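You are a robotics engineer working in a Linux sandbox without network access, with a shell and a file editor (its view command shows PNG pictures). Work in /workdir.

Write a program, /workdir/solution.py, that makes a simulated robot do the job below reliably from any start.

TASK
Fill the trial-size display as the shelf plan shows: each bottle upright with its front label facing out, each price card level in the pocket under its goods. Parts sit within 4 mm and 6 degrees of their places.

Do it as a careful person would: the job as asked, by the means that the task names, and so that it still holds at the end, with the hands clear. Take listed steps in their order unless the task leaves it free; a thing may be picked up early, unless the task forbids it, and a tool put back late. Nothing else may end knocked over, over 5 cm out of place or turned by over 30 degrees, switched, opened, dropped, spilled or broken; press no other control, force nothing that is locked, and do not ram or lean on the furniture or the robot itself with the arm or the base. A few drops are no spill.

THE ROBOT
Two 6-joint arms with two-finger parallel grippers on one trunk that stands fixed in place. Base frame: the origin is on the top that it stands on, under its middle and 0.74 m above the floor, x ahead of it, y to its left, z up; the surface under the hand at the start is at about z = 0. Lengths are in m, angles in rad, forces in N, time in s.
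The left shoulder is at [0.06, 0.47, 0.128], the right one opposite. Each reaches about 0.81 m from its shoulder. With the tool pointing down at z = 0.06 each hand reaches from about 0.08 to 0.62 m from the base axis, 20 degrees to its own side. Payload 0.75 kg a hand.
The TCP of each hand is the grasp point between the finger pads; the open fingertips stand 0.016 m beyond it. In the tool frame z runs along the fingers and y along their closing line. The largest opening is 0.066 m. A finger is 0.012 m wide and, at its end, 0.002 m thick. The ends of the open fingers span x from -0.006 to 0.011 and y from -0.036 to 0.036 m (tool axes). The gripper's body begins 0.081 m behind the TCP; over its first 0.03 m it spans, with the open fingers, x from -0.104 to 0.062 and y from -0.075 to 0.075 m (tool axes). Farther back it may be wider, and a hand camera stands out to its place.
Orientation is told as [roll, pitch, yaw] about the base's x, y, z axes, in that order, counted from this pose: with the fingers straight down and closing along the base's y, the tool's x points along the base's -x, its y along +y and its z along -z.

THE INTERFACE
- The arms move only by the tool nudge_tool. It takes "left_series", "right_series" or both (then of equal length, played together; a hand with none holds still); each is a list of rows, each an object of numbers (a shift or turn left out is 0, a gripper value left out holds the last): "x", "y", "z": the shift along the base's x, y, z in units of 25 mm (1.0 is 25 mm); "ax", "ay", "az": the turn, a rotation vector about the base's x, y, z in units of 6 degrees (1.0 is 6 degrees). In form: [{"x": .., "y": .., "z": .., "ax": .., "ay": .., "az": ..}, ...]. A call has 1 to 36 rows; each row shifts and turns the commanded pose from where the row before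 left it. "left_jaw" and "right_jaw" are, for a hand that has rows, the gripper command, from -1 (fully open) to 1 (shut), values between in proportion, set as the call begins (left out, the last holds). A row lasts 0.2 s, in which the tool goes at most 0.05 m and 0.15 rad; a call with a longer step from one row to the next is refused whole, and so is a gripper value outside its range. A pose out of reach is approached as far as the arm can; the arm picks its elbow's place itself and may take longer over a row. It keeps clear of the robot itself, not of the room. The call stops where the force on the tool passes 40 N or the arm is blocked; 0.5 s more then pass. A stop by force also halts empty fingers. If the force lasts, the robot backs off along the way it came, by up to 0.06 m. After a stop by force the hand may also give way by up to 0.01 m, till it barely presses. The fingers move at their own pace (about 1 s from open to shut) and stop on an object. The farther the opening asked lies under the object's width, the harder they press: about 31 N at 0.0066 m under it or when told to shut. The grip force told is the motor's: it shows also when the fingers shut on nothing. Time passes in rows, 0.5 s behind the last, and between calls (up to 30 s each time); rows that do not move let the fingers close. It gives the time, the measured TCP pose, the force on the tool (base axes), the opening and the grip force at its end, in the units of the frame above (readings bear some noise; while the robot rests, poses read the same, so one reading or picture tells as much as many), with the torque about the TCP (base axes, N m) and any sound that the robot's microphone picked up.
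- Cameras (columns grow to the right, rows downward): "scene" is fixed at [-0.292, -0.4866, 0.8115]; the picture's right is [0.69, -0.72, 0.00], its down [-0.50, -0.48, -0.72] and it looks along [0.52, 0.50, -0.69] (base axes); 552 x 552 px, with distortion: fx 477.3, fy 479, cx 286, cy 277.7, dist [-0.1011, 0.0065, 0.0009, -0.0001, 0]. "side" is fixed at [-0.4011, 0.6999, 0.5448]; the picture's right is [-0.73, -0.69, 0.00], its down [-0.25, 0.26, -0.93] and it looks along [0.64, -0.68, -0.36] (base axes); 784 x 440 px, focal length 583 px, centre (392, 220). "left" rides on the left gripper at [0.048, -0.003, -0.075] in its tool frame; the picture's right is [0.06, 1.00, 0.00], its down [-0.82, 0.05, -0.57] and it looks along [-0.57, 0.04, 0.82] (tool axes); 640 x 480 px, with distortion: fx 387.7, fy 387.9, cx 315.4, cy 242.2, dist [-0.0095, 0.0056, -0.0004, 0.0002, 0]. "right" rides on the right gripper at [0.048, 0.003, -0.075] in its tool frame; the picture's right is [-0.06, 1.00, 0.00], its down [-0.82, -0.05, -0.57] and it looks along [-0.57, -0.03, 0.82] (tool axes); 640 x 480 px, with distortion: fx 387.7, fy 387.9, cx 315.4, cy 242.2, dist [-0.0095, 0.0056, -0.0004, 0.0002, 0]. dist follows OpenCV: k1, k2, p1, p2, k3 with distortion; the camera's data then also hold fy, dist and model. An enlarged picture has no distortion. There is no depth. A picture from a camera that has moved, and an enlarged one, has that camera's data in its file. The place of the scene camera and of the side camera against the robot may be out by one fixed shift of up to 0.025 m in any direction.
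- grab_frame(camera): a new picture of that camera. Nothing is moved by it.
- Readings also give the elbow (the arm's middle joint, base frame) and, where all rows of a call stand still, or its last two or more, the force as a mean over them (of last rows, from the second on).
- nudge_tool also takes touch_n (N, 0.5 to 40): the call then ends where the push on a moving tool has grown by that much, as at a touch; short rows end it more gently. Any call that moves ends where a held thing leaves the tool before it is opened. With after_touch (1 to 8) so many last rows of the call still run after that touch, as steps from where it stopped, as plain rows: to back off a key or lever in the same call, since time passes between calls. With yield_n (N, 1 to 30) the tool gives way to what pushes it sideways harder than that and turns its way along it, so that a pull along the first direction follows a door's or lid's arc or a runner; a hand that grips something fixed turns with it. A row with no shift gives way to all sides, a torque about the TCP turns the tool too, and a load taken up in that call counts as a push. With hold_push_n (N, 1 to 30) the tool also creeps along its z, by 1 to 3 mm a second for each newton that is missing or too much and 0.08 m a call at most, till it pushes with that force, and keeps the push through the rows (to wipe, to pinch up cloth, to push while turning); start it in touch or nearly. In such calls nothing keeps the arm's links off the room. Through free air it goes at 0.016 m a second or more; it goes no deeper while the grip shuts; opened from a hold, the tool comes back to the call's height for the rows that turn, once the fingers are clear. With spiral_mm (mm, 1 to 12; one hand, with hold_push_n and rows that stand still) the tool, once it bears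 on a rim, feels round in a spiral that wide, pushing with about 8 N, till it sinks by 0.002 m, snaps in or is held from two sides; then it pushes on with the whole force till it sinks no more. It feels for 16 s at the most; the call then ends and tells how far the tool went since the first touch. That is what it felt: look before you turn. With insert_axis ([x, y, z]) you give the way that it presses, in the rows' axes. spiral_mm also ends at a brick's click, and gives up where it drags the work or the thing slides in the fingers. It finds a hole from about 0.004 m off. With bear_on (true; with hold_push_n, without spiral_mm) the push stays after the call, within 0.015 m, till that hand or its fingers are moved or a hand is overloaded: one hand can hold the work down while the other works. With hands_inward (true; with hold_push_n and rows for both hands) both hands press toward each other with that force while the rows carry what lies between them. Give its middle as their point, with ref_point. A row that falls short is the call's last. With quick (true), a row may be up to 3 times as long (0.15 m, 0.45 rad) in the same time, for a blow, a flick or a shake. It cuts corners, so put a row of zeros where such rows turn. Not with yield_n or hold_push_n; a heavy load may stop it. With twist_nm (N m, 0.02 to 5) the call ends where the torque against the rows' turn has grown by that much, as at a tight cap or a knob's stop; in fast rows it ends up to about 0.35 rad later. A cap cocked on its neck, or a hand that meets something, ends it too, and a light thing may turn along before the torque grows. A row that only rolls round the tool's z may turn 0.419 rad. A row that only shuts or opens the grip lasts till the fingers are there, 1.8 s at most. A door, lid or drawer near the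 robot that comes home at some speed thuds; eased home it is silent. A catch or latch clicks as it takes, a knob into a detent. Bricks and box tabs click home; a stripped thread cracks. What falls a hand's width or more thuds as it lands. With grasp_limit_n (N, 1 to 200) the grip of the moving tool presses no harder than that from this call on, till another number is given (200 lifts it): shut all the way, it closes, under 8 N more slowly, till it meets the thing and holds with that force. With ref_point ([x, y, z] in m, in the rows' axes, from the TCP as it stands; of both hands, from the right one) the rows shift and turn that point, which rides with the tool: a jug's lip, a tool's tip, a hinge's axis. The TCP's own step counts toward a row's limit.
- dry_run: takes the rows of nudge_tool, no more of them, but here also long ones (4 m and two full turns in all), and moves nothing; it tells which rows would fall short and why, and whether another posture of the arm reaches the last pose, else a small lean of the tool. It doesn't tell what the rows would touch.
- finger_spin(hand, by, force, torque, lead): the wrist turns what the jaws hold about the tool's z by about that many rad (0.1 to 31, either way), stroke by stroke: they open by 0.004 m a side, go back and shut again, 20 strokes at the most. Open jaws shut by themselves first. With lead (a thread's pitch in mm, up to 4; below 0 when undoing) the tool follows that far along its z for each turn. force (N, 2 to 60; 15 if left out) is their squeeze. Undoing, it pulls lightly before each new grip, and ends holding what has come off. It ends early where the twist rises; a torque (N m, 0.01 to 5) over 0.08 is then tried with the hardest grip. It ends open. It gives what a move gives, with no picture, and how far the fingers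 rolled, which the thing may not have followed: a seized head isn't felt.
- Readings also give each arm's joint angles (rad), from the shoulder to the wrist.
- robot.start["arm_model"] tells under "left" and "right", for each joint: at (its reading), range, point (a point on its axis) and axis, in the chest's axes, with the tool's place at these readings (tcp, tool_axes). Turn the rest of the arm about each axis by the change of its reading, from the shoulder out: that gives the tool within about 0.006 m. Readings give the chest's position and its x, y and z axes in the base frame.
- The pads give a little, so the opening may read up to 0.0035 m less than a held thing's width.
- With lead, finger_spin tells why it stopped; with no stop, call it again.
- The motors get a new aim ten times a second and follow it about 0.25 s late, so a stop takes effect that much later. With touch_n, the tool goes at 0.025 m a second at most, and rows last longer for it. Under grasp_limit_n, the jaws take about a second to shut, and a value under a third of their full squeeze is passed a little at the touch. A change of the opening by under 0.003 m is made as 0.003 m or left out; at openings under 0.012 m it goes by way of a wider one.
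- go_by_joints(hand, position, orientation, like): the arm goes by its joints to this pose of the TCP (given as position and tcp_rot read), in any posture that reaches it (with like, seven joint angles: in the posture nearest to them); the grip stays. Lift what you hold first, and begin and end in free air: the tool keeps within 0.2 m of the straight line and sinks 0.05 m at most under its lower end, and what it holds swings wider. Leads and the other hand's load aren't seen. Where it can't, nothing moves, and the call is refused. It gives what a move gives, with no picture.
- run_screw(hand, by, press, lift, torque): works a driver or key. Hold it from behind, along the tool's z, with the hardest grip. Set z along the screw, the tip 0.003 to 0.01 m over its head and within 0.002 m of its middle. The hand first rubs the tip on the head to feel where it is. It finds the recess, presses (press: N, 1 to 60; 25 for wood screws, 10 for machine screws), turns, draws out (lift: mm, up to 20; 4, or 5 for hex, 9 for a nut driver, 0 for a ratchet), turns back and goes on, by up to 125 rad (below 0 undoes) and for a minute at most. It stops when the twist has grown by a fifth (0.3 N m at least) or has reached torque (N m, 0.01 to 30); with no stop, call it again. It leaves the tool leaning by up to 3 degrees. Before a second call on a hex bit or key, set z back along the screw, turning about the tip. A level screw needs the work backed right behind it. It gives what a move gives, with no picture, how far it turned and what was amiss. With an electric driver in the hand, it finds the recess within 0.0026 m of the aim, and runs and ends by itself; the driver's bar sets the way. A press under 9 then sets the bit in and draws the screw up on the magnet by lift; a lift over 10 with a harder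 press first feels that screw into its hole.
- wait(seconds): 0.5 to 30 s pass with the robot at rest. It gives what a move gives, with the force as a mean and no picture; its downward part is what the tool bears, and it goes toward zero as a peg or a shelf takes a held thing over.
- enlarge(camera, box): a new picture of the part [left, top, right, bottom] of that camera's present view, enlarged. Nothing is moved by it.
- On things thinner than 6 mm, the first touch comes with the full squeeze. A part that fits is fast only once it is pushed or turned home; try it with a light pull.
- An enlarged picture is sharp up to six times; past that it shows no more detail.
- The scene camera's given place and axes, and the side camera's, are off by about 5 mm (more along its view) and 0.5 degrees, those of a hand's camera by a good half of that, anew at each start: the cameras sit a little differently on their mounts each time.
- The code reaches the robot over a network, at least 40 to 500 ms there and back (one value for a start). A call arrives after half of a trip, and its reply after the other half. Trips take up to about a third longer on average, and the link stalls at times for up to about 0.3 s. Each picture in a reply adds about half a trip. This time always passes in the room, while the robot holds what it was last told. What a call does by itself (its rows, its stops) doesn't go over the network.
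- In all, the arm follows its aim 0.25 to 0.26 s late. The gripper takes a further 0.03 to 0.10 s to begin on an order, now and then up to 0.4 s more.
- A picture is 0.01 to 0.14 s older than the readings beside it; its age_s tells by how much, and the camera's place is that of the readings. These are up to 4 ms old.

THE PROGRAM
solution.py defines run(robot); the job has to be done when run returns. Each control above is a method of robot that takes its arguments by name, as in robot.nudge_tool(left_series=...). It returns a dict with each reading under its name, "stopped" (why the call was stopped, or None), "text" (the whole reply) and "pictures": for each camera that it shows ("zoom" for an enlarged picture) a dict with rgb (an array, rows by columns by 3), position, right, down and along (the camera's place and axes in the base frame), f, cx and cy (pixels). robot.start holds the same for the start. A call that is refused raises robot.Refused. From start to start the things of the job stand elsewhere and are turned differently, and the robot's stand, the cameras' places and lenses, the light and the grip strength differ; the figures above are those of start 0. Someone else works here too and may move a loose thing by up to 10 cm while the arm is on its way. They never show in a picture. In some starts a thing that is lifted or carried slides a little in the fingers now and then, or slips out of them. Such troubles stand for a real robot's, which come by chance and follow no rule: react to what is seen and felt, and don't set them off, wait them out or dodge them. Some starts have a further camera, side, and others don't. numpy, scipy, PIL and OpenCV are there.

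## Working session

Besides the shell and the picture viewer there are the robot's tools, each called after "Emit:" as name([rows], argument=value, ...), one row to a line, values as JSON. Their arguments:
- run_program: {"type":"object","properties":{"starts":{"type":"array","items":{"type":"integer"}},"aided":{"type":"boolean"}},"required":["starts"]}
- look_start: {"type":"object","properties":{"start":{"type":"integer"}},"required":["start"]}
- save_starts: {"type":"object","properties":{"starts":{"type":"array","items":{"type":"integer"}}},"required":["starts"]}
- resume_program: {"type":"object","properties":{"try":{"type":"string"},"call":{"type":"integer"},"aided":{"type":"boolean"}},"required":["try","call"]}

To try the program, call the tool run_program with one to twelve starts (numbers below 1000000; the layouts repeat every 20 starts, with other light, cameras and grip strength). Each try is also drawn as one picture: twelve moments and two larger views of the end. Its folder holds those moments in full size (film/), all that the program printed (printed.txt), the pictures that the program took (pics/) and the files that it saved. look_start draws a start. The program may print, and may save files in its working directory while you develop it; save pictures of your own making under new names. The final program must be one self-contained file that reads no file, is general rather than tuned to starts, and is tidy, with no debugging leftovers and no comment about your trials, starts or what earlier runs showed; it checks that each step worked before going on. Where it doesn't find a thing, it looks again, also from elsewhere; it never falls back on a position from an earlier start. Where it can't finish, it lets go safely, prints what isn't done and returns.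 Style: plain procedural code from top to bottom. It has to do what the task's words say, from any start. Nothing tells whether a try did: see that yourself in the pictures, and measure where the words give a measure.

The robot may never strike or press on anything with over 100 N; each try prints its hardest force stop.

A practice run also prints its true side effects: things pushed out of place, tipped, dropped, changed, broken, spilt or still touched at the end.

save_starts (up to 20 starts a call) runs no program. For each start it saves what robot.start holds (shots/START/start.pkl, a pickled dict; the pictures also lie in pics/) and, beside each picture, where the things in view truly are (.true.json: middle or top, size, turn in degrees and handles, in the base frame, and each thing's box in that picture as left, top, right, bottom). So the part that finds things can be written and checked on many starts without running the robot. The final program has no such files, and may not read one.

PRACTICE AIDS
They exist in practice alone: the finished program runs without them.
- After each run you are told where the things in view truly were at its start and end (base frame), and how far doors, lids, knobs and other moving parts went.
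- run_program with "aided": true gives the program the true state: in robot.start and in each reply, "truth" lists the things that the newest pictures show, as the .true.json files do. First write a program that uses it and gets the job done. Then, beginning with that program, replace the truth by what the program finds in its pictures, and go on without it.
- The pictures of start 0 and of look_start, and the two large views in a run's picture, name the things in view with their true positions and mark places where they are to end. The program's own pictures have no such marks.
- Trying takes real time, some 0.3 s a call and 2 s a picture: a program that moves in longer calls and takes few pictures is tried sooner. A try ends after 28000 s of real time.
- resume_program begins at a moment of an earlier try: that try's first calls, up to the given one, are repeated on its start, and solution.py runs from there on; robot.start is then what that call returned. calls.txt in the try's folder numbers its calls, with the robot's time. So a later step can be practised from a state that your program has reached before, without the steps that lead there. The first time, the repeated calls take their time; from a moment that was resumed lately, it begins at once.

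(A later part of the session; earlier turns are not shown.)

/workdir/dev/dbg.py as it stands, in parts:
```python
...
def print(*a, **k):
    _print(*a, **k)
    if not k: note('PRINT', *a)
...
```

Emit:
run_program(starts=[281,284,285,286,288,289,291,292,293,295,297,298])

```text
start 281: the program ran to its end; ended at 1745 s after 1067 calls; force stops 0; side effects: none; picture: runs/046_start281/film.png
truly, at the start (base frame, m): trial floor cleaner bottle middle [0.192, -0.292, 0.073], turned -101.0 degrees; trial floor cleaner bottle middle [0.394, 0.212, 0.073], turned 22.0 degrees; trial floor cleaner price card middle [0.202, -0.066, 0.031], turned -90.0 degrees; trial disinfectant bottle middle [0.108, 0.243, 0.066], turned 17.0 degrees; trial disinfectant bottle middle [0.472, -0.315, 0.066], turned -165.0 degrees; trial disinfectant price card middle [0.202, 0.118, 0.031], turned -90.0 degrees; trial toilet cleaner bottle middle [0.361, -0.278, 0.075], turned -111.0 degrees; trial toilet cleaner bottle middle [0.294, 0.242, 0.075], turned -68.0 degrees; trial toilet cleaner price card middle [0.202, -0.158, 0.031], turned -90.0 degrees; trial bathroom cleaner bottle middle [0.298, -0.292, 0.073], turned 87.0 degrees; trial bathroom cleaner bottle middle [0.55, 0.26, 0.073], turned -98.0 degrees; trial bathroom cleaner price card middle [0.202, 0.026, 0.031], turned -90.0 degrees; lavender tester bottle middle [0.3, -0.455, 0.046], turned -78.0 degrees; lime tester bottle middle [0.38, -0.455, 0.046], turned -110.0 degrees; sandal tester bottle middle [0.22, -0.455, 0.046], turned -82.0 degrees; purple spray cap middle [0.355, -0.53, 0.013], turned -90.0 degrees
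truly, at the end (base frame, m): trial floor cleaner bottle middle [0.329, 0.116, 0.115], turned -89.0 degrees; trial floor cleaner bottle middle [0.398, 0.114, 0.145], turned -90.0 degrees; trial floor cleaner price card middle [0.28, 0.116, 0.038], turned -90.0 degrees; trial disinfectant bottle middle [0.397, 0.025, 0.138], turned -90.0 degrees; trial disinfectant bottle middle [0.329, 0.025, 0.108], turned -89.0 degrees; trial disinfectant price card middle [0.28, 0.025, 0.038], turned -90.0 degrees; trial toilet cleaner bottle middle [0.397, -0.064, 0.147], turned -89.0 degrees; trial toilet cleaner bottle middle [0.329, -0.065, 0.117], turned -90.0 degrees; trial toilet cleaner price card middle [0.28, -0.064, 0.038], turned -90.0 degrees; trial bathroom cleaner bottle middle [0.397, -0.155, 0.145], turned -90.0 degrees; trial bathroom cleaner bottle middle [0.329, -0.154, 0.115], turned -90.0 degrees; trial bathroom cleaner price card middle [0.281, -0.154, 0.038], turned -90.0 degrees; sandal tester bottle middle [0.22, -0.455, 0.046], turned -82.0 degrees; green spray cap middle [0.235, -0.53, 0.013], turned -90.0 degrees; lavender tester bottle middle [0.3, -0.455, 0.046], turned -78.0 degrees; orange spray cap middle [0.295, -0.53, 0.013], turned -90.0 degrees

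start 284: the program ran to its end; ended at 1800 s after 1011 calls; force stops 0; side effects: none; picture: runs/046_start284/film.png
truly, at the start (base frame, m): trial floor cleaner bottle middle [0.119, -0.234, 0.073], turned -85.0 degrees; trial floor cleaner bottle middle [0.375, 0.241, 0.073], turned 174.0 degrees; trial floor cleaner price card middle [0.202, -0.066, 0.031], turned -90.0 degrees; trial disinfectant bottle middle [0.103, 0.201, 0.066], turned 72.0 degrees; trial disinfectant bottle middle [0.49, -0.324, 0.066], turned -171.0 degrees; trial disinfectant price card middle [0.202, 0.118, 0.031], turned -90.0 degrees; trial toilet cleaner bottle middle [0.385, -0.275, 0.075], turned -161.0 degrees; trial toilet cleaner bottle middle [0.285, 0.304, 0.075], turned -58.0 degrees; trial toilet cleaner price card middle [0.202, -0.158, 0.031], turned -90.0 degrees; trial bathroom cleaner bottle middle [0.206, -0.265, 0.073], turned 103.0 degrees; trial bathroom cleaner bottle middle [0.542, 0.262, 0.073], turned -151.0 degrees; trial bathroom cleaner price card middle [0.202, 0.026, 0.031], turned -90.0 degrees; lavender tester bottle middle [0.3, -0.455, 0.046], turned -78.0 degrees; sandal tester bottle middle [0.22, -0.455, 0.046], turned -82.0 degrees; lime tester bottle middle [0.38, -0.455, 0.046], turned -110.0 degrees; orange spray cap middle [0.295, -0.53, 0.013], turned -90.0 degrees
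truly, at the end (base frame, m): trial floor cleaner bottle middle [0.329, 0.115, 0.115], turned -91.0 degrees; trial floor cleaner bottle middle [0.398, 0.115, 0.145], turned -90.0 degrees; trial floor cleaner price card middle [0.281, 0.116, 0.038], turned -90.0 degrees; trial disinfectant bottle middle [0.397, 0.024, 0.138], turned -90.0 degrees; trial disinfectant bottle middle [0.329, 0.025, 0.108], turned -89.0 degrees; trial disinfectant price card middle [0.281, 0.025, 0.038], turned -90.0 degrees; trial toilet cleaner bottle middle [0.398, -0.064, 0.147], turned -89.0 degrees; trial toilet cleaner bottle middle [0.329, -0.065, 0.117], turned -89.0 degrees; trial toilet cleaner price card middle [0.28, -0.066, 0.038], turned -90.0 degrees; trial bathroom cleaner bottle middle [0.398, -0.155, 0.145], turned -90.0 degrees; trial bathroom cleaner bottle middle [0.329, -0.155, 0.115], turned -90.0 degrees; trial bathroom cleaner price card middle [0.28, -0.155, 0.038], turned -90.0 degrees; sandal tester bottle middle [0.22, -0.455, 0.046], turned -82.0 degrees; green spray cap middle [0.235, -0.53, 0.013], turned -90.0 degrees; lavender tester bottle middle [0.3, -0.455, 0.046], turned -78.0 degrees; orange spray cap middle [0.295, -0.53, 0.013], turned -90.0 degrees

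start 285: the program ran to its end; ended at 2109 s after 1081 calls; force stops 0; side effects: none; picture: runs/046_start285/film.png
truly, at the start (base frame, m): trial floor cleaner bottle middle [0.266, -0.212, 0.073], turned -68.0 degrees; trial floor cleaner bottle middle [0.382, 0.424, 0.073], turned -113.0 degrees; trial floor cleaner price card middle [0.202, 0.084, 0.031], turned -90.0 degrees; trial disinfectant bottle middle [0.223, 0.352, 0.023], turned 18.0 degrees; trial disinfectant bottle middle [0.481, -0.186, 0.066], turned 179.0 degrees; trial disinfectant price card middle [0.202, 0.268, 0.031], turned -90.0 degrees; trial toilet cleaner bottle middle [0.391, -0.091, 0.075], turned -109.0 degrees; trial toilet cleaner bottle middle [0.284, 0.387, 0.075], turned -91.0 degrees; trial toilet cleaner price card middle [0.202, -0.008, 0.031], turned -90.0 degrees; trial bathroom cleaner bottle middle [0.322, -0.11, 0.073], turned -6.0 degrees; trial bathroom cleaner bottle middle [0.47, 0.42, 0.073], turned -14.0 degrees; trial bathroom cleaner price card middle [0.202, 0.176, 0.031], turned -90.0 degrees; lime tester bottle middle [0.38, -0.305, 0.046], turned -110.0 degrees; lavender tester bottle middle [0.3, -0.305, 0.046], turned -78.0 degrees; sandal tester bottle middle [0.22, -0.305, 0.046], turned -82.0 degrees; shelf plan middle [0.571, 0.138, 0.133], turned -80.0 degrees
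truly, at the end (base frame, m): trial floor cleaner bottle middle [0.329, 0.265, 0.115], turned -90.0 degrees; trial floor cleaner bottle middle [0.398, 0.265, 0.145], turned -90.0 degrees; trial floor cleaner price card middle [0.28, 0.266, 0.038], turned -90.0 degrees; trial disinfectant bottle middle [0.397, 0.175, 0.138], turned -90.0 degrees; trial disinfectant bottle middle [0.329, 0.174, 0.108], turned -91.0 degrees; trial disinfectant price card middle [0.281, 0.174, 0.038], turned -90.0 degrees; trial toilet cleaner bottle middle [0.329, 0.085, 0.117], turned -89.0 degrees; trial toilet cleaner bottle middle [0.398, 0.085, 0.147], turned -90.0 degrees; trial toilet cleaner price card middle [0.28, 0.086, 0.038], turned -90.0 degrees; trial bathroom cleaner bottle middle [0.399, -0.005, 0.145], turned -91.0 degrees; trial bathroom cleaner bottle middle [0.328, -0.005, 0.115], turned -90.0 degrees; trial bathroom cleaner price card middle [0.281, -0.004, 0.038], turned -90.0 degrees; tester card middle [0.201, -0.56, 0.033], turned -90.0 degrees; green spray cap middle [0.235, -0.38, 0.013], turned -90.0 degrees; sandal tester bottle middle [0.22, -0.305, 0.046], turned -82.0 degrees; orange spray cap middle [0.295, -0.38, 0.013], turned -90.0 degrees

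start 286: the program ran to its end; ended at 2104 s after 994 calls; force stops 0; side effects: none; picture: runs/046_start286/film.png
truly, at the start (base frame, m): trial floor cleaner bottle middle [0.14, -0.246, 0.073], turned -41.0 degrees; trial floor cleaner bottle middle [0.389, 0.293, 0.073], turned 52.0 degrees; trial floor cleaner price card middle [0.202, -0.066, 0.031], turned -90.0 degrees; trial disinfectant bottle middle [0.162, 0.272, 0.066], turned -109.0 degrees; trial disinfectant bottle middle [0.432, -0.352, 0.066], turned -133.0 degrees; trial disinfectant price card middle [0.202, 0.118, 0.031], turned -90.0 degrees; trial toilet cleaner bottle middle [0.385, -0.262, 0.075], turned -133.0 degrees; trial toilet cleaner bottle middle [0.3, 0.212, 0.075], turned -102.0 degrees; trial toilet cleaner price card middle [0.202, -0.158, 0.031], turned -90.0 degrees; trial bathroom cleaner bottle middle [0.29, -0.321, 0.073], turned 97.0 degrees; trial bathroom cleaner bottle middle [0.422, 0.21, 0.073], turned -118.0 degrees; trial bathroom cleaner price card middle [0.202, 0.026, 0.031], turned -90.0 degrees; lime tester bottle middle [0.38, -0.455, 0.046], turned -110.0 degrees; lavender tester bottle middle [0.3, -0.455, 0.046], turned -78.0 degrees; sandal tester bottle middle [0.22, -0.455, 0.046], turned -82.0 degrees; purple spray cap middle [0.355, -0.53, 0.013], turned -90.0 degrees
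truly, at the end (base frame, m): trial floor cleaner bottle middle [0.329, 0.115, 0.115], turned -90.0 degrees; trial floor cleaner bottle middle [0.398, 0.115, 0.145], turned -90.0 degrees; trial floor cleaner price card middle [0.281, 0.116, 0.038], turned -90.0 degrees; trial disinfectant bottle middle [0.397, 0.024, 0.138], turned -91.0 degrees; trial disinfectant bottle middle [0.33, 0.025, 0.108], turned -90.0 degrees; trial disinfectant price card middle [0.281, 0.025, 0.038], turned -90.0 degrees; trial toilet cleaner bottle middle [0.397, -0.064, 0.147], turned -90.0 degrees; trial toilet cleaner bottle middle [0.328, -0.066, 0.117], turned -91.0 degrees; trial toilet cleaner price card middle [0.28, -0.066, 0.038], turned -90.0 degrees; trial bathroom cleaner bottle middle [0.397, -0.154, 0.145], turned -91.0 degrees; trial bathroom cleaner bottle middle [0.33, -0.155, 0.115], turned -89.0 degrees; trial bathroom cleaner price card middle [0.28, -0.155, 0.038], turned -90.0 degrees; sandal tester bottle middle [0.22, -0.455, 0.046], turned -82.0 degrees; green spray cap middle [0.235, -0.53, 0.013], turned -90.0 degrees; lavender tester bottle middle [0.3, -0.455, 0.046], turned -78.0 degrees; orange spray cap middle [0.295, -0.53, 0.013], turned -90.0 degrees

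start 288: the program ran to its end; ended at 2049 s after 1090 calls; force stops 0; side effects: none; picture: runs/046_start288/film.png
truly, at the start (base frame, m): trial floor cleaner bottle middle [0.195, -0.219, 0.073], turned -56.0 degrees; trial floor cleaner bottle middle [0.385, 0.378, 0.073], turned 62.0 degrees; trial floor cleaner price card middle [0.202, 0.034, 0.031], turned -90.0 degrees; trial disinfectant bottle middle [0.235, 0.371, 0.066], turned 23.0 degrees; trial disinfectant bottle middle [0.515, -0.199, 0.066], turned -128.0 degrees; trial disinfectant price card middle [0.202, 0.218, 0.031], turned -90.0 degrees; trial toilet cleaner bottle middle [0.365, -0.191, 0.075], turned -109.0 degrees; trial toilet cleaner bottle middle [0.309, 0.336, 0.075], turned -70.0 degrees; trial toilet cleaner price card middle [0.202, -0.058, 0.031], turned -90.0 degrees; trial bathroom cleaner bottle middle [0.276, -0.232, 0.073], turned 95.0 degrees; trial bathroom cleaner bottle middle [0.569, 0.343, 0.073], turned -123.0 degrees; trial bathroom cleaner price card middle [0.202, 0.126, 0.031], turned -90.0 degrees; lavender tester bottle middle [0.3, -0.355, 0.046], turned -78.0 degrees; lime tester bottle middle [0.38, -0.355, 0.046], turned -110.0 degrees; sandal tester bottle middle [0.22, -0.355, 0.046], turned -82.0 degrees; shelf plan middle [0.578, 0.077, 0.133], turned -89.0 degrees
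truly, at the end (base frame, m): trial floor cleaner bottle middle [0.33, 0.215, 0.115], turned -90.0 degrees; trial floor cleaner bottle middle [0.397, 0.214, 0.145], turned -90.0 degrees; trial floor cleaner price card middle [0.281, 0.216, 0.038], turned -90.0 degrees; trial disinfectant bottle middle [0.397, 0.124, 0.138], turned -90.0 degrees; trial disinfectant bottle middle [0.328, 0.126, 0.108], turned -90.0 degrees; trial disinfectant price card middle [0.28, 0.125, 0.038], turned -90.0 degrees; trial toilet cleaner bottle middle [0.328, 0.036, 0.117], turned -90.0 degrees; trial toilet cleaner bottle middle [0.397, 0.036, 0.147], turned -90.0 degrees; trial toilet cleaner price card middle [0.28, 0.036, 0.038], turned -90.0 degrees; trial bathroom cleaner bottle middle [0.398, -0.054, 0.145], turned -91.0 degrees; trial bathroom cleaner bottle middle [0.328, -0.055, 0.115], turned -90.0 degrees; trial bathroom cleaner price card middle [0.281, -0.054, 0.038], turned -90.0 degrees; tester card middle [0.201, -0.61, 0.033], turned -90.0 degrees; green spray cap middle [0.235, -0.43, 0.013], turned -90.0 degrees; sandal tester bottle middle [0.22, -0.355, 0.046], turned -82.0 degrees; orange spray cap middle [0.295, -0.43, 0.013], turned -90.0 degrees

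start 289: the program ran to its end; ended at 1762 s after 1018 calls; force stops 0; side effects: none; picture: runs/046_start289/film.png
truly, at the start (base frame, m): trial floor cleaner bottle middle [0.153, -0.223, 0.073], turned 18.0 degrees; trial floor cleaner bottle middle [0.372, 0.355, 0.073], turned 72.0 degrees; trial floor cleaner price card middle [0.202, 0.034, 0.031], turned -90.0 degrees; trial disinfectant bottle middle [0.214, 0.391, 0.066], turned 106.0 degrees; trial disinfectant bottle middle [0.499, -0.22, 0.066], turned -163.0 degrees; trial disinfectant price card middle [0.202, 0.218, 0.031], turned -90.0 degrees; trial toilet cleaner bottle middle [0.367, -0.165, 0.075], turned -86.0 degrees; trial toilet cleaner bottle middle [0.302, 0.413, 0.075], turned 80.0 degrees; trial toilet cleaner price card middle [0.202, -0.058, 0.031], turned -90.0 degrees; trial bathroom cleaner bottle middle [0.306, -0.199, 0.073], turned 114.0 degrees; trial bathroom cleaner bottle middle [0.529, 0.373, 0.073], turned -114.0 degrees; trial bathroom cleaner price card middle [0.202, 0.126, 0.031], turned -90.0 degrees; shelf plan middle [0.56, 0.082, 0.133], turned -97.0 degrees; lavender tester bottle middle [0.3, -0.355, 0.046], turned -78.0 degrees; sandal tester bottle middle [0.22, -0.355, 0.046], turned -82.0 degrees; lime tester bottle middle [0.38, -0.355, 0.046], turned -110.0 degrees
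truly, at the end (base frame, m): trial floor cleaner bottle middle [0.329, 0.215, 0.115], turned -90.0 degrees; trial floor cleaner bottle middle [0.398, 0.214, 0.145], turned -90.0 degrees; trial floor cleaner price card middle [0.28, 0.215, 0.038], turned -90.0 degrees; trial disinfectant bottle middle [0.397, 0.124, 0.138], turned -90.0 degrees; trial disinfectant bottle middle [0.329, 0.127, 0.108], turned -91.0 degrees; trial disinfectant price card middle [0.28, 0.125, 0.038], turned -90.0 degrees; trial toilet cleaner bottle middle [0.33, 0.037, 0.117], turned -90.0 degrees; trial toilet cleaner bottle middle [0.397, 0.035, 0.147], turned -91.0 degrees; trial toilet cleaner price card middle [0.28, 0.035, 0.038], turned -90.0 degrees; trial bathroom cleaner bottle middle [0.398, -0.054, 0.145], turned -90.0 degrees; trial bathroom cleaner bottle middle [0.329, -0.055, 0.115], turned -90.0 degrees; trial bathroom cleaner price card middle [0.28, -0.055, 0.038], turned -90.0 degrees; tester card middle [0.201, -0.61, 0.033], turned -90.0 degrees; sandal tester bottle middle [0.22, -0.355, 0.046], turned -82.0 degrees; green spray cap middle [0.235, -0.43, 0.013], turned -90.0 degrees; orange spray cap middle [0.295, -0.43, 0.013], turned -90.0 degrees
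deliver: out of the left arm's reach
Recovering from a mishap with the toilet cleaner bottle.

start 291: the program ran to its end; ended at 2095 s after 1105 calls; force stops 0; side effects: none; picture: runs/046_start291/film.png
truly, at the start (base frame, m): trial floor cleaner bottle middle [0.202, -0.206, 0.073], turned 9.0 degrees; trial floor cleaner bottle middle [0.373, 0.388, 0.073], turned 95.0 degrees; trial floor cleaner price card middle [0.202, 0.034, 0.031], turned -90.0 degrees; trial disinfectant bottle middle [0.252, 0.301, 0.066], turned 174.0 degrees; trial disinfectant bottle middle [0.484, -0.207, 0.066], turned 176.0 degrees; trial disinfectant price card middle [0.202, 0.218, 0.031], turned -90.0 degrees; trial toilet cleaner bottle middle [0.373, -0.21, 0.075], turned -104.0 degrees; trial toilet cleaner bottle middle [0.308, 0.388, 0.075], turned -74.0 degrees; trial toilet cleaner price card middle [0.202, -0.058, 0.031], turned -90.0 degrees; trial bathroom cleaner bottle middle [0.294, -0.218, 0.073], turned 85.0 degrees; trial bathroom cleaner bottle middle [0.499, 0.389, 0.073], turned -121.0 degrees; trial bathroom cleaner price card middle [0.202, 0.126, 0.031], turned -90.0 degrees; lavender tester bottle middle [0.3, -0.355, 0.046], turned -78.0 degrees; lime tester bottle middle [0.38, -0.355, 0.046], turned -110.0 degrees; sandal tester bottle middle [0.22, -0.355, 0.046], turned -82.0 degrees; purple spray cap middle [0.355, -0.43, 0.013], turned -90.0 degrees
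truly, at the end (base frame, m): trial floor cleaner bottle middle [0.33, 0.214, 0.115], turned -89.0 degrees; trial floor cleaner bottle middle [0.397, 0.214, 0.145], turned -90.0 degrees; trial floor cleaner price card middle [0.28, 0.214, 0.038], turned -90.0 degrees; trial disinfectant bottle middle [0.397, 0.124, 0.138], turned -91.0 degrees; trial disinfectant bottle middle [0.329, 0.124, 0.108], turned -91.0 degrees; trial disinfectant price card middle [0.28, 0.125, 0.038], turned -90.0 degrees; trial toilet cleaner bottle middle [0.329, 0.036, 0.117], turned -90.0 degrees; trial toilet cleaner bottle middle [0.397, 0.035, 0.147], turned -90.0 degrees; trial toilet cleaner price card middle [0.281, 0.035, 0.038], turned -90.0 degrees; trial bathroom cleaner bottle middle [0.399, -0.055, 0.145], turned -90.0 degrees; trial bathroom cleaner bottle middle [0.329, -0.056, 0.115], turned -90.0 degrees; trial bathroom cleaner price card middle [0.28, -0.054, 0.038], turned -90.0 degrees; tester card middle [0.201, -0.61, 0.033], turned -90.0 degrees; sandal tester bottle middle [0.22, -0.355, 0.046], turned -82.0 degrees; green spray cap middle [0.235, -0.43, 0.013], turned -90.0 degrees; orange spray cap middle [0.295, -0.43, 0.013], turned -90.0 degrees
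pick: the disinfectant bottle is not to be seen where it was
Recovering from a mishap with the disinfectant bottle.

start 292: the program ran to its end; ended at 2017 s after 1035 calls; force stops 0; side effects: none; picture: runs/046_start292/film.png
truly, at the start (base frame, m): trial floor cleaner bottle middle [0.094, -0.131, 0.073], turned -29.0 degrees; trial floor cleaner bottle middle [0.368, 0.311, 0.073], turned 59.0 degrees; trial floor cleaner price card middle [0.202, 0.034, 0.031], turned -90.0 degrees; trial disinfectant bottle middle [0.128, 0.221, 0.066], turned -127.0 degrees; trial disinfectant bottle middle [0.529, -0.19, 0.066], turned -158.0 degrees; trial disinfectant price card middle [0.202, 0.218, 0.031], turned -90.0 degrees; trial toilet cleaner bottle middle [0.357, -0.236, 0.075], turned -100.0 degrees; trial toilet cleaner bottle middle [0.296, 0.336, 0.075], turned -95.0 degrees; trial toilet cleaner price card middle [0.202, -0.058, 0.031], turned -90.0 degrees; trial bathroom cleaner bottle middle [0.248, -0.087, 0.073], turned 104.0 degrees; trial bathroom cleaner bottle middle [0.448, 0.381, 0.073], turned -139.0 degrees; trial bathroom cleaner price card middle [0.202, 0.126, 0.031], turned -90.0 degrees; lavender tester bottle middle [0.3, -0.355, 0.046], turned -78.0 degrees; lime tester bottle middle [0.38, -0.355, 0.046], turned -110.0 degrees; sandal tester bottle middle [0.22, -0.355, 0.046], turned -82.0 degrees; orange spray cap middle [0.295, -0.43, 0.013], turned -90.0 degrees
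truly, at the end (base frame, m): trial floor cleaner bottle middle [0.329, 0.214, 0.115], turned -90.0 degrees; trial floor cleaner bottle middle [0.398, 0.214, 0.145], turned -90.0 degrees; trial floor cleaner price card middle [0.281, 0.214, 0.038], turned -90.0 degrees; trial disinfectant bottle middle [0.397, 0.124, 0.138], turned -90.0 degrees; trial disinfectant bottle middle [0.328, 0.124, 0.108], turned -90.0 degrees; trial disinfectant price card middle [0.28, 0.125, 0.038], turned -90.0 degrees; trial toilet cleaner bottle middle [0.33, 0.034, 0.117], turned -90.0 degrees; trial toilet cleaner bottle middle [0.398, 0.035, 0.147], turned -90.0 degrees; trial toilet cleaner price card middle [0.28, 0.034, 0.038], turned -90.0 degrees; trial bathroom cleaner bottle middle [0.398, -0.054, 0.145], turned -90.0 degrees; trial bathroom cleaner bottle middle [0.328, -0.056, 0.115], turned -89.0 degrees; trial bathroom cleaner price card middle [0.28, -0.056, 0.038], turned -90.0 degrees; tester card middle [0.201, -0.61, 0.033], turned -90.0 degrees; sandal tester bottle middle [0.22, -0.355, 0.046], turned -82.0 degrees; green spray cap middle [0.235, -0.43, 0.013], turned -90.0 degrees; orange spray cap middle [0.295, -0.43, 0.013], turned -90.0 degrees

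start 293: the program ran to its end; ended at 2698 s after 1278 calls; force stops 0; side effects: none; picture: runs/046_start293/film.png
truly, at the start (base frame, m): trial floor cleaner bottle middle [0.123, -0.158, 0.073], turned -16.0 degrees; trial floor cleaner bottle middle [0.4, 0.349, 0.073], turned 68.0 degrees; trial floor cleaner price card middle [0.202, 0.034, 0.031], turned -90.0 degrees; trial disinfectant bottle middle [0.124, 0.305, 0.066], turned 6.0 degrees; trial disinfectant bottle middle [0.467, -0.197, 0.066], turned 180.0 degrees; trial disinfectant price card middle [0.202, 0.218, 0.031], turned -90.0 degrees; trial toilet cleaner bottle middle [0.375, -0.19, 0.075], turned 131.0 degrees; trial toilet cleaner bottle middle [0.288, 0.355, 0.075], turned 76.0 degrees; trial toilet cleaner price card middle [0.202, -0.058, 0.031], turned -90.0 degrees; trial bathroom cleaner bottle middle [0.278, -0.209, 0.073], turned 63.0 degrees; trial bathroom cleaner bottle middle [0.547, 0.357, 0.073], turned -138.0 degrees; trial bathroom cleaner price card middle [0.202, 0.126, 0.031], turned -90.0 degrees; lavender tester bottle middle [0.3, -0.355, 0.046], turned -78.0 degrees; lime tester bottle middle [0.38, -0.355, 0.046], turned -110.0 degrees; sandal tester bottle middle [0.22, -0.355, 0.046], turned -82.0 degrees; shelf plan middle [0.603, 0.08, 0.133], turned -90.0 degrees
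truly, at the end (base frame, m): trial floor cleaner bottle middle [0.329, 0.214, 0.115], turned -90.0 degrees; trial floor cleaner bottle middle [0.398, 0.215, 0.145], turned -90.0 degrees; trial floor cleaner price card middle [0.28, 0.214, 0.038], turned -90.0 degrees; trial disinfectant bottle middle [0.396, 0.124, 0.138], turned -90.0 degrees; trial disinfectant bottle middle [0.33, 0.124, 0.108], turned -90.0 degrees; trial disinfectant price card middle [0.28, 0.125, 0.038], turned -90.0 degrees; trial toilet cleaner bottle middle [0.331, 0.034, 0.117], turned -89.0 degrees; trial toilet cleaner bottle middle [0.397, 0.034, 0.147], turned -91.0 degrees; trial toilet cleaner price card middle [0.281, 0.035, 0.038], turned -90.0 degrees; trial bathroom cleaner bottle middle [0.398, -0.054, 0.145], turned -90.0 degrees; trial bathroom cleaner bottle middle [0.33, -0.054, 0.115], turned -90.0 degrees; trial bathroom cleaner price card middle [0.281, -0.054, 0.038], turned -90.0 degrees; tester card middle [0.201, -0.61, 0.033], turned -90.0 degrees; sandal tester bottle middle [0.22, -0.355, 0.046], turned -82.0 degrees; green spray cap middle [0.235, -0.43, 0.013], turned -90.0 degrees; orange spray cap middle [0.295, -0.43, 0.013], turned -90.0 degrees
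pick: the disinfectant card is not to be seen where it was
Recovering from a mishap with the disinfectant card.

start 295: the program ran to its end; ended at 2228 s after 1249 calls; force stops 0; side effects: none; picture: runs/046_start295/film.png
truly, at the start (base frame, m): trial floor cleaner bottle middle [0.227, -0.185, 0.073], turned -62.0 degrees; trial floor cleaner bottle middle [0.389, 0.366, 0.073], turned 69.0 degrees; trial floor cleaner price card middle [0.202, 0.034, 0.031], turned -90.0 degrees; trial disinfectant bottle middle [0.31, 0.423, 0.066], turned -172.0 degrees; trial disinfectant bottle middle [0.509, -0.224, 0.066], turned 106.0 degrees; trial disinfectant price card middle [0.202, 0.218, 0.031], turned -90.0 degrees; trial toilet cleaner bottle middle [0.375, -0.228, 0.075], turned -120.0 degrees; trial toilet cleaner bottle middle [0.3, 0.342, 0.075], turned -55.0 degrees; trial toilet cleaner price card middle [0.202, -0.058, 0.031], turned -90.0 degrees; trial bathroom cleaner bottle middle [0.295, -0.228, 0.073], turned 94.0 degrees; trial bathroom cleaner bottle middle [0.477, 0.372, 0.073], turned -152.0 degrees; trial bathroom cleaner price card middle [0.202, 0.126, 0.031], turned -90.0 degrees; shelf plan middle [0.584, 0.091, 0.133], turned -89.0 degrees; lavender tester bottle middle [0.3, -0.355, 0.046], turned -78.0 degrees; lime tester bottle middle [0.38, -0.355, 0.046], turned -110.0 degrees; sandal tester bottle middle [0.22, -0.355, 0.046], turned -82.0 degrees
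truly, at the end (base frame, m): trial floor cleaner bottle middle [0.329, 0.214, 0.115], turned -90.0 degrees; trial floor cleaner bottle middle [0.397, 0.214, 0.145], turned -90.0 degrees; trial floor cleaner price card middle [0.281, 0.215, 0.038], turned -90.0 degrees; trial disinfectant bottle middle [0.396, 0.124, 0.138], turned -91.0 degrees; trial disinfectant bottle middle [0.329, 0.124, 0.108], turned -91.0 degrees; trial disinfectant price card middle [0.28, 0.125, 0.038], turned -90.0 degrees; trial toilet cleaner bottle middle [0.331, 0.036, 0.117], turned -90.0 degrees; trial toilet cleaner bottle middle [0.398, 0.035, 0.147], turned -91.0 degrees; trial toilet cleaner price card middle [0.281, 0.035, 0.038], turned -90.0 degrees; trial bathroom cleaner bottle middle [0.397, -0.055, 0.145], turned -90.0 degrees; trial bathroom cleaner bottle middle [0.329, -0.056, 0.115], turned -91.0 degrees; trial bathroom cleaner price card middle [0.281, -0.055, 0.038], turned -90.0 degrees; tester card middle [0.201, -0.61, 0.033], turned -90.0 degrees; sandal tester bottle middle [0.22, -0.355, 0.046], turned -82.0 degrees; green spray cap middle [0.235, -0.43, 0.013], turned -90.0 degrees; orange spray cap middle [0.295, -0.43, 0.013], turned -90.0 degrees
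deliver: the floor cleaner bottle does not go where it should
Recovering from a mishap with the floor cleaner bottle.

start 297: the program ran to its end; ended at 2043 s after 1036 calls; force stops 0; side effects: none; picture: runs/046_start297/film.png
truly, at the start (base frame, m): trial floor cleaner bottle middle [0.145, -0.008, 0.073], turned -59.0 degrees; trial floor cleaner bottle middle [0.389, 0.417, 0.073], turned -126.0 degrees; trial floor cleaner price card middle [0.202, 0.134, 0.031], turned -90.0 degrees; trial disinfectant bottle middle [0.23, 0.439, 0.023], turned 151.0 degrees; trial disinfectant bottle middle [0.541, -0.087, 0.066], turned 97.0 degrees; trial disinfectant price card middle [0.202, 0.318, 0.031], turned -90.0 degrees; trial toilet cleaner bottle middle [0.37, -0.131, 0.075], turned -106.0 degrees; trial toilet cleaner bottle middle [0.307, 0.452, 0.075], turned 100.0 degrees; trial toilet cleaner price card middle [0.202, 0.042, 0.031], turned -90.0 degrees; trial bathroom cleaner bottle middle [0.278, -0.041, 0.073], turned 103.0 degrees; trial bathroom cleaner bottle middle [0.499, 0.476, 0.073], turned -136.0 degrees; trial bathroom cleaner price card middle [0.202, 0.226, 0.031], turned -90.0 degrees; lavender tester bottle middle [0.3, -0.255, 0.046], turned -78.0 degrees; sandal tester bottle middle [0.22, -0.255, 0.046], turned -82.0 degrees; lime tester bottle middle [0.38, -0.255, 0.046], turned -110.0 degrees; shelf plan middle [0.56, 0.184, 0.133], turned -95.0 degrees
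truly, at the end (base frame, m): trial floor cleaner bottle middle [0.398, 0.314, 0.145], turned -90.0 degrees; trial floor cleaner bottle middle [0.329, 0.314, 0.115], turned -90.0 degrees; trial floor cleaner price card middle [0.281, 0.315, 0.038], turned -90.0 degrees; trial disinfectant bottle middle [0.398, 0.224, 0.138], turned -90.0 degrees; trial disinfectant bottle middle [0.329, 0.225, 0.108], turned -91.0 degrees; trial disinfectant price card middle [0.28, 0.225, 0.038], turned -90.0 degrees; trial toilet cleaner bottle middle [0.33, 0.134, 0.117], turned -90.0 degrees; trial toilet cleaner bottle middle [0.397, 0.136, 0.147], turned -90.0 degrees; trial toilet cleaner price card middle [0.281, 0.135, 0.038], turned -90.0 degrees; trial bathroom cleaner bottle middle [0.33, 0.045, 0.115], turned -89.0 degrees; trial bathroom cleaner bottle middle [0.397, 0.046, 0.145], turned -89.0 degrees; trial bathroom cleaner price card middle [0.28, 0.044, 0.038], turned -90.0 degrees; tester card middle [0.201, -0.51, 0.033], turned -90.0 degrees; green spray cap middle [0.235, -0.33, 0.013], turned -90.0 degrees; green scent cartridge middle [0.24, -0.7, 0.026], turned -90.0 degrees; sandal tester bottle middle [0.22, -0.255, 0.046], turned -82.0 degrees
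pick: the floor cleaner card is not to be seen where it was
Recovering from a mishap with the floor cleaner card.
pick: the disinfectant card is not to be seen where it was
Recovering from a mishap with the disinfectant card.

start 298: the program ran to its end; ended at 2389 s after 1091 calls; force stops 0; side effects: none; picture: runs/046_start298/film.png
truly, at the start (base frame, m): trial floor cleaner bottle middle [0.103, -0.191, 0.073], turned 10.0 degrees; trial floor cleaner bottle middle [0.357, 0.388, 0.073], turned 90.0 degrees; trial floor cleaner price card middle [0.202, 0.034, 0.031], turned -90.0 degrees; trial disinfectant bottle middle [0.09, 0.305, 0.066], turned 48.0 degrees; trial disinfectant bottle middle [0.468, -0.21, 0.066], turned 122.0 degrees; trial disinfectant price card middle [0.202, 0.218, 0.031], turned -90.0 degrees; trial toilet cleaner bottle middle [0.379, -0.216, 0.075], turned -146.0 degrees; trial toilet cleaner bottle middle [0.286, 0.396, 0.075], turned -83.0 degrees; trial toilet cleaner price card middle [0.202, -0.058, 0.031], turned -90.0 degrees; trial bathroom cleaner bottle middle [0.258, -0.12, 0.073], turned 84.0 degrees; trial bathroom cleaner bottle middle [0.537, 0.341, 0.073], turned -146.0 degrees; trial bathroom cleaner price card middle [0.202, 0.126, 0.031], turned -90.0 degrees; shelf plan middle [0.564, 0.071, 0.133], turned -88.0 degrees; lavender tester bottle middle [0.3, -0.355, 0.046], turned -78.0 degrees; lime tester bottle middle [0.38, -0.355, 0.046], turned -110.0 degrees; sandal tester bottle middle [0.22, -0.355, 0.046], turned -82.0 degrees
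truly, at the end (base frame, m): trial floor cleaner bottle middle [0.329, 0.215, 0.115], turned -91.0 degrees; trial floor cleaner bottle middle [0.397, 0.215, 0.145], turned -91.0 degrees; trial floor cleaner price card middle [0.28, 0.215, 0.038], turned -90.0 degrees; trial disinfectant bottle middle [0.397, 0.125, 0.138], turned -90.0 degrees; trial disinfectant bottle middle [0.329, 0.125, 0.108], turned -91.0 degrees; trial disinfectant price card middle [0.281, 0.125, 0.038], turned -90.0 degrees; trial toilet cleaner bottle middle [0.33, 0.036, 0.117], turned -90.0 degrees; trial toilet cleaner bottle middle [0.396, 0.036, 0.147], turned -90.0 degrees; trial toilet cleaner price card middle [0.28, 0.036, 0.038], turned -90.0 degrees; trial bathroom cleaner bottle middle [0.398, -0.054, 0.145], turned -90.0 degrees; trial bathroom cleaner bottle middle [0.328, -0.054, 0.115], turned -90.0 degrees; trial bathroom cleaner price card middle [0.28, -0.054, 0.038], turned -90.0 degrees; tester card middle [0.201, -0.61, 0.033], turned -90.0 degrees; sandal tester bottle middle [0.22, -0.355, 0.046], turned -82.0 degrees; green spray cap middle [0.235, -0.43, 0.013], turned -90.0 degrees; orange spray cap middle [0.295, -0.43, 0.013], turned -90.0 degrees
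pick: the disinfectant card is not to be seen where it was
Recovering from a mishap with the disinfectant card.
pick: the bathroom cleaner card is not to be seen where it was
Recovering from a mishap with the bathroom cleaner card.
```

```bash
cd /workdir && python3 - <<'E'
import glob
for s in (293,297,298):
    calls=[l.split() for l in open(f'runs/046_start{s}/calls.txt')]
    seq=''.join(c[3][0] for c in calls)
    import re
    print(s, ' '.join('%s@%d'%(m.group(),float(calls[m.start()][1])) for m in re.finditer(r'[wge]{8,}',seq) if float(calls[m.start()][1])<900))
E
sed -n 1,200p src/f_looking.py
```

```text
293 
297 
298 


# ---------------------------------------------------------------- looking

LOCKED_ON = .42


def make_camera(picture, arm):
    view = make_view(picture)
    bend = picture['dist'][0] if picture.get('dist') is not None else 0
    return Record(T=view.T, focal=view.focal, centre=view.centre, free=view.free, bend=bend, arm=arm, sure=bool(arm),
                  covariance=spread(2, 2, .4, .4) if arm else spread(25, 25, 1, 1))


def blank_view(world, name):
    """What this camera has in view, without a picture."""
    camera = world.cameras[name]
    arm = camera.arm
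    view = Record(name=name, T=true_camera(arm, arm.q) if arm else camera.T, focal=camera.focal, centre=camera.centre,
                  free=camera.free.copy(), balls=robot_balls([each for each in world.arms if each is not arm]))
    if arm:
        mask_fingers(view, arm)
    return view


def take(world, name, middle=None, radius=0):
    """A new picture from this camera, enlarged to the ball round middle if that is given."""
    camera = world.cameras[name]
    size, arm, share = np.array(camera.free.shape[::-1]), camera.arm, 1
    if arm:
        take_readings(world, world.robot.wait(seconds=.5))
    blank = blank_view(world, name)
    if middle is not None:
        local = (middle - blank.T[:3, 3]) @ blank.T[:3, :3]
        flat = local[:2] / max(local[2], .01)
        share = max(2 * radius * camera.focal[0] / max(local[2], .01) / size.min(), 1 / 6)
    if share < .8:
        centre = flat * max(1 + camera.bend * flat @ flat, .8) * camera.focal + camera.centre
        corner = np.clip(centre - share * size / 2, 0, size - share * size)
        reply = world.robot.enlarge(camera=name, box=[int(edge) for edge in np.r_[corner, corner + share * size]])
    else:
        reply = world.robot.grab_frame(camera=name)
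    view = make_view(reply['pictures']['zoom' if share < .8 else name])
    if arm:
        view.q = arm.q
        mask_fingers(view, arm)
    view.name, view.T, view.balls, view.covariance = name, blank.T, blank.balls, camera.covariance
    return view


def vantage(world, arm, targets):
    """Joint readings at which this arm's camera has a good view of these points (rows of point and normal)."""
    points, normals, count = targets[:, :3], targets[:, 3:6], 4000
    eyes = rng.uniform((-.08, -.2, .13), (.55, .6, .42), (count, 3)) * [1, arm.side, 1]
    rays = points.mean(0) - eyes
    axes = pointing(np.arctan2(rays[:, 1], rays[:, 0]) + rng.normal(0, .08, count),
                    np.arccos(-unit(rays)[:, 2]) - rng.uniform(18, 45, count) * DEG)
    q = readings_for(arm, pose(eyes - axes @ arm.mount[:3, 3], axes))
    q = q[(play(q) > .08) & (length(rays) > .17)]
    q = q[clearance(world, arm, q) > MARGIN + 12 * MM]
    other = other_arm(world, arm)
    q = q[room_around(arm_balls(arm, q, arm.gap), box_set([]), arm_balls(other, other.q, other.gap)) > 55 * MM]
    if not len(q):
        raise Trouble('the %s arm has nowhere to look from' % arm.name)
    cameras = true_camera(arm, q)
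    rays = cameras[:, None, :3, 3] - points
    worth = np.clip((unit(rays) * normals).sum(-1), 0, .8) / np.sqrt(length(rays) + .1)
    view, boxes, best = blank_view(world, arm.name), box_set(solids(world)), (-1, 0)
    for k in np.argsort(-worth.sum(1))[:200]:
        view.T = cameras[k]
        lifted = points + 7 * MM * unit(rays[k])
        best = max(best, (worth[k] @ in_sight(view, lifted, boxes) / (1 + .1 * length((q[k] - arm.q) * LEVERS)), k))
    return q[best[1]]


def turn_camera_to(world, arm, targets):
    travel_to_readings(world, arm, vantage(world, arm, targets))


def park(world, arm):
    """Bring the hand to where it is out of the way and its camera looks over the top."""
    T = pose((.14, arm.side * .5, .33), pointing(-1.1 * arm.side, .15))
    if length(offset(tool_for(arm.name, arm.q), T) * [1, 1, 1, .1, .1, .1]) > .04:
        travel_to_readings(world, arm, joints_for(arm.name, T))


def park_both(world):
    for arm in sorted(world.arms, key=lambda arm: true_tool(arm, arm.q)[0, 3]):
        attempt(park, world, arm)


def learn(world, view):
    """Take a camera pose that was measured against the display into the calibration."""
    camera = world.cameras[view.name]
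    if camera.arm:
        camera.arm.sightings.append((view.q, view.T, view.covariance))
        calibrate(camera.arm)
    else:
        camera.T, camera.covariance, camera.sure = view.T, view.covariance + spread(.5, .5, .05, .05), True


def usable_cameras(world):
    return [name for name, camera in world.cameras.items() if camera.sure]


def retry_cameras(world):
    """Give the fixed cameras whose pose is not yet known another try at the display."""
    for name, camera in world.cameras.items():
        if not camera.sure:
            view = take(world, name, world.display.T[:3, 3], .25)
            if search_camera(view, world.display, solids(world)) > LOCKED_ON:
                learn(world, view)


def find_display(display, views):
    """Find the display roughly, by its colours; a finding counts if two cameras lock on to its edges there."""
    seeds = standing(np.arange(.15, .6, .02), np.arange(-.4, .4, .02), np.arange(-30, 31, 6) * DEG)
    by_colour = colour_judge(display.model.spots, views)
    for T, _ in search(lambda poses, _: by_colour(poses, True), seeds, 20, .06, spread(12, 0, 0, 3)):
        if sum(search_camera(Record(**vars(view)), Record(model=display.model, T=T), []) > LOCKED_ON for view in views) > 1:
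            display.T = T
            break


def survey(world):
    """Look the top over from above with every camera, find the display, and calibrate on it."""
    display = world.display
    for arm in world.arms:
        park(world, arm)
    views = [take(world, name, np.array([.3, 0, .05]), .5) for name in world.cameras]
    find_display(display, views)
    for arm in world.arms:
        for x, y, z, azimuth, pitch in LOOKOUTS:
            y = max(y + arm.side * display.T[1, 3], INNERMOST)
            attempt(travel, world, arm, pose((x, arm.side * y, z), pointing(arm.side * azimuth, pitch)))
            views.append(take(world, arm.name))
        park(world, arm)
        own = [view for view in views if view.name == arm.name]
        find_mount(arm, own)
        for view in own:
            view.T = true_camera(arm, view.q)
    find_display(display, views)
    guesses, weights = [], []
    for view in views:
        told = view.T
        view.sure = search_camera(view, display, []) > LOCKED_ON
        guesses.append(offset(told @ inverse(view.T) @ display.T, display.T))
        weights.append([1, 1, 1, 1, 1, 1 if world.cameras[view.name].arm else 30 / (1 + view.covariance[5, 5] / (.5 * DEG) ** 2)])
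    for view, guess in zip(views, guesses):
        view.sure &= length((guess - np.median(guesses, 0))[:2]) < .07
    sure = [view.sure for view in views]
    if sum(sure) < 3:
        raise Trouble('the display is not to be found')
    rough = display.T
    display.T = nudged(rough, np.average(np.array(guesses)[sure], 0, np.array(weights)[sure]) * [1, 1, 0, 0, 0, 1])
    for view in compress(views, sure):
        view.T = display.T @ inverse(rough) @ view.T
        learn(world, view)
        view.covariance = view.covariance + spread(.5, .5, .05, .05)
    retry_cameras(world)
    views = [view for view in views if world.cameras[view.name].sure]
    for view in views:
        if not view.sure:
            camera = world.cameras[view.name]
            view.T, view.covariance = ((true_camera(camera.arm, view.q), 4 * camera.covariance) if camera.arm
                                       else (camera.T, camera.covariance))
    return views
```

```bash
cd /workdir && sed -n 1,215p src/g_parts.py
```

```text
# ---------------------------------------------------------------- finding and measuring the parts

CONVINCING, PLAIN = .5, .7
# Round the display, in mm: its clear pockets, the wall behind it, and on the right the other work with its leaning leaflet.
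NO_GO = [[(-77, -180, 0), (-68, 180, 41)], [(320, -900, 0), (600, 900, 900)], [(-500, -900, 0), (500, -405, 100)],
         [(100, -900, 0), (500, -460, 200)], [(150, -900, 0), (500, -460, 275)]]
# The space from which the arms keep while a bottle may stand anywhere.
UNKNOWN = Record(T=pose(), model=Record(boxes=np.array([[(.1, -1, 0), (1, 1, .2)]])))
# A lane's three places, in the order in which they are filled: sort, x and z in mm.
ROWS = [('card', -72.7, 11.3), ('bottle', 43.1, 71.2), ('bottle', -24.9, 41)]


def among(thing, things):
    return any(thing is each for each in things)


def is_card(part):
    return part.sort == 'card'


def is_lying(T):
    return T[2, 2] < .8


def is_upright(T):
    return T[2, 2] > .97


def middle_of(part):
    return apply(part.T, part.model.middle)[0]


def surface_of(thing, count=36):
    """Rows of point, normal and colour, spread over the thing, in the base frame."""
    rows = thing.model.spots[::len(thing.model.spots) // count + 1]
    return np.hstack([apply(thing.T, rows[:, :3]), rows[:, 3:6] @ thing.T[:3, :3].T, rows[:, 6:]])


def shown(rows, view, boxes):
    """Which of these rows of point and normal face the camera and are in its sight."""
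    return ((unit(view.T[:3, 3] - rows[:, :3]) * rows[:, 3:6]).sum(1) > .2) & in_sight(view, rows[:, :3], boxes)


def colour_score(thing, views, boxes):
    """How well the pictures have the thing's colours where it should show."""
    rows = surface_of(thing, 200)
    values = np.concatenate([look_up(colour_maps(view)[0], seen[:, 6].astype(int), apply(inverse(view.T), seen[:, :3]), view)
                             for view in views for seen in [rows[shown(rows, view, boxes)]]])
    return values.sum() / (np.count_nonzero(values) + 8)


def front_out(bottle, views, boxes):
    """How surely a bottle's front label is on the side where its pose has it; below 0 for the other way round."""
    evidence = 0
    for view in views:
        for mark in bottle.model.marks:
            dark, light = points = apply(bottle.T, mark.points)
            ray = view.T[:3, 3] - dark.mean(0)
            facing = mark.normals @ bottle.T[:3, :3].T @ unit(ray)
            seen = (facing > .3).all(0) & in_sight(view, dark, boxes) & in_sight(view, light, boxes)
            if seen.sum() > 3:
                dark, light = sample(view.rgb, project(view, points[:, seen])).mean((1, 2))
                sharpness = min(view.focal[0] / length(ray) * facing[0, seen].mean() / 700, 1)
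                evidence += mark.weight * seen.mean() * sharpness * np.interp(dark / (light + 1), mark.shades, (1, -1))
    return evidence


def refit(world, part, views, start, expected, covariance):
    """A stand-in for the part, fitted to the pictures from the pose start on, and scored by how well it suits them."""
    others = solids(world, part)
    for view in views:
        colour_maps(view)
    found = Record(model=part.model, T=start, views=[Record(**vars(view)) for view in views])
    fit([found], found.views, [(found, expected, covariance)] + [(view, view.T, view.covariance) for view in found.views],
        (5, 3, 2, 1.3, .8), others)
    if is_card(part):
        found.front = 1
        found.score = .55 * (quality(found) + max(found.support[:, 1] / (found.support[:, 0] + 15)))
    else:
        boxes = box_set(others)
        found.front = front_out(found, found.views, boxes)
        found.score = .5 * quality(found) / part.model.crisp + .5 * colour_score(found, found.views, boxes) + .1 * np.tanh(found.front)
        found.score *= has_room(world, part, found.T[None])[0]
    return found


def has_room(world, part, poses):
    """In which of these poses the bottle would not be inside something else."""
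    core = balls_at([(0, 0, 25), (0, 0, 80)], 0)
    return room_around(moved_balls(poses, core), obstacles(world, part), ROBOT_BALLS) > 11 * MM


def at_rest(part, T):
    """How far a part at rest may be from the pose T in which it was roughly found."""
    return spread(3, 2, 2, 1.5) if is_card(part) else spread(8, .7, .5, 12) if is_upright(T) else spread(8, 2, 15, 10)


def turned_round(T):
    return T @ pose(axes=about(2, np.pi))


def best_of(findings):
    return max(findings, key=lambda found: found.score, default=Record(score=0))


def weighed(found):
    """The finding, with its score lowered if it meets hardly more edge points than it would by chance."""
    in_view, met = found.support.sum(0)
    found.score *= np.interp(met - .2 * in_view, (15, 60), (.3, 1))
    return found


def hunt(world, bottle, views, seeds, scatter):
    """The most convincing pose of the bottle that the pictures offer near these seeds."""
    best, by_colour = best_of([]), colour_judge(bottle.model.spots, views, [world.board])

    def judge(poses, rough):
        return by_colour(poses, rough) - ~has_room(world, bottle, poses)

    for T, colours in search(judge, seeds, 8, .05, scatter):
        if colours > max(best.score - .6, 0):
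            starts = [T, turned_round(T)]
            if is_lying(T):
                starts += [start @ pose(shift * UP, about(1, np.pi)) for start in starts for shift in (.115, .135)]
            for start in starts:
                best = best_of([best, weighed(refit(world, bottle, views, start, start, at_rest(bottle, start) + scatter))])
    return best


def lying(part, x, y):
    """Poses in which the bottle lies on the top with its middle on this grid."""
    depth, width, _ = part.model.boxes[0, 1]
    rests = [pose(np.hypot(depth * np.cos(roll), width * np.sin(roll)) * UP, about(1, np.pi / 2) @ about(2, roll))
             @ pose(-part.model.middle[0]) for roll in np.arange(0, 180, 45 if width == depth else 90) * DEG]
    return np.vstack([standing(x, y, np.arange(0, 360, 20) * DEG) @ rest for rest in rests])


def on_steps(world, poses):
    """These poses, raised where they are over a step of the display."""
    x, y, _ = apply(inverse(world.display.T), poses[:, :3, 3]).T
    return raised(poses, sum(z * MM * (abs(x - middle * MM) < 34 * MM) for _, middle, z in ROWS[1:]) * (abs(y) < .18))


def find_bottle(world, bottle, views, near=None):
    """Look for the bottle, standing, lying or leaning on something, all over the top or round near."""
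    low, high = ((.03, -.56), (.63, .6)) if near is None else (near[:2] - .14, near[:2] + .14)
    x, y = [np.arange(a, b, .012) for a, b in zip(low, high)]
    found = hunt(world, bottle, views, on_steps(world, standing(x, y, np.arange(0, 180, 30) * DEG)), spread(7, 0, 0, 12))
    if found.score < PLAIN:
        found = best_of([found, hunt(world, bottle, views, lying(bottle, x[::2], y[::2]), spread(10, 0, 0, 8))])
    if 0 < found.score < CONVINCING + .1:
        middles = apply(found.T, bottle.model.middle) + rng.normal(0, .02, (20000, 3))
        seeds = pose(middles, Rotation.from_quat(rng.normal(size=(20000, 4))).as_matrix()) @ pose(-bottle.model.middle[0])
        found = best_of([found, hunt(world, bottle, views, seeds, spread(7, 7, 8, 8))])
    return found


def find_card(world, card, views):
    """Look for a card that stands, perhaps askew, in the rail or in a pocket."""
    y, z, roll = grid(np.arange(-.2, .2, .006), np.arange(0, .031, .006), np.arange(-30, 31, 7.5) * DEG).T
    shifts = pose(np.c_[0 * y, y, z], about(0, roll))
    seeds = np.vstack([world.rail.T @ pose(4 * MM * UP) @ shifts,
                       world.display.T @ pose(np.array([ROWS[0][1], 0, ROWS[0][2]]) * MM) @ shifts])
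    scatter = np.diag(np.square([MM, 3 * MM, 3 * MM, 4 * DEG, DEG, 0]))
    offers = search(colour_judge(np.vstack([card.model.spots, card.model.patch]), views), seeds, 4, .03, scatter)
    found = [refit_widely(world, card, views, T, spread(3, 3, 4, 1.5), 3) for T, _ in offers]
    patch = Record(spots=card.model.patch)
    return best_of([each for each in found
                    if any(colour_score(Record(T=each.T, model=patch), [view], box_set([])) > .3 for view in each.views)])


def refit_widely(world, part, views, expected, covariance, tries=5):
    """The best of several fits that start at and round the expected pose."""
    steps = rng.multivariate_normal(np.zeros(6), covariance, tries) * (np.arange(tries) > 0)[:, None]
    return best_of([refit(world, part, views, start, expected, covariance) for start in nudged(expected, steps)])


def set_right(world, view):
    """Correct the view's pose by the display, if enough of that shows in it."""
    display, told, covariance = world.display, view.T, view.covariance
    fit([display], [view], [(view, told, covariance)], [3, 2, 1.3, .8, .5], solids(world))
    if display.support[0, 0] > 300 and quality(display) < .45:
        view.T = told
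        search_camera(view, display, solids(world))
        fit([display], [view], [(view, view.T, 4 * covariance)], [.8, .5], solids(world))
    if display.support[0, 1] < 40 or quality(display) < .45:
        view.T, view.covariance = told, covariance
    elif display.support[0, 1] > 120 and world.cameras[view.name].arm:
        learn(world, view)
    view.covariance = view.covariance + spread(.25, .25, .03, .03)
    return view


def look_closer(world, arm, targets, radius, views):
    """Add to the views a picture of these points from a good place for this arm's camera."""
    park(world, other_arm(world, arm))
    turn_camera_to(world, arm, targets)
    views.append(set_right(world, take(world, arm.name, targets[:, :3].mean(0), radius)))


def pictures_of(world, part, arm):
    """A wide picture from this arm's camera, and enlarged ones from all others that have the part in sight."""
    rows, boxes = surface_of(part), box_set(solids(world, part))
    names = [name for name in usable_cameras(world) if name != arm.name and shown(rows, blank_view(world, name), boxes).sum() > 2]
    return [set_right(world, view) for view in [take(world, arm.name)] + [take(world, name, middle_of(part), .13) for name in names]]


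def locate(world, part, views):
    """The best finding of a part at rest: where it was last seen, or else near there."""
    found = refit_widely(world, part, views, part.T, at_rest(part, part.T), 3)
    if found.front < -.2:
        found = best_of([found, refit_widely(world, part, views, turned_round(part.T), at_rest(part, part.T), 3)])
    if found.score < PLAIN:
```

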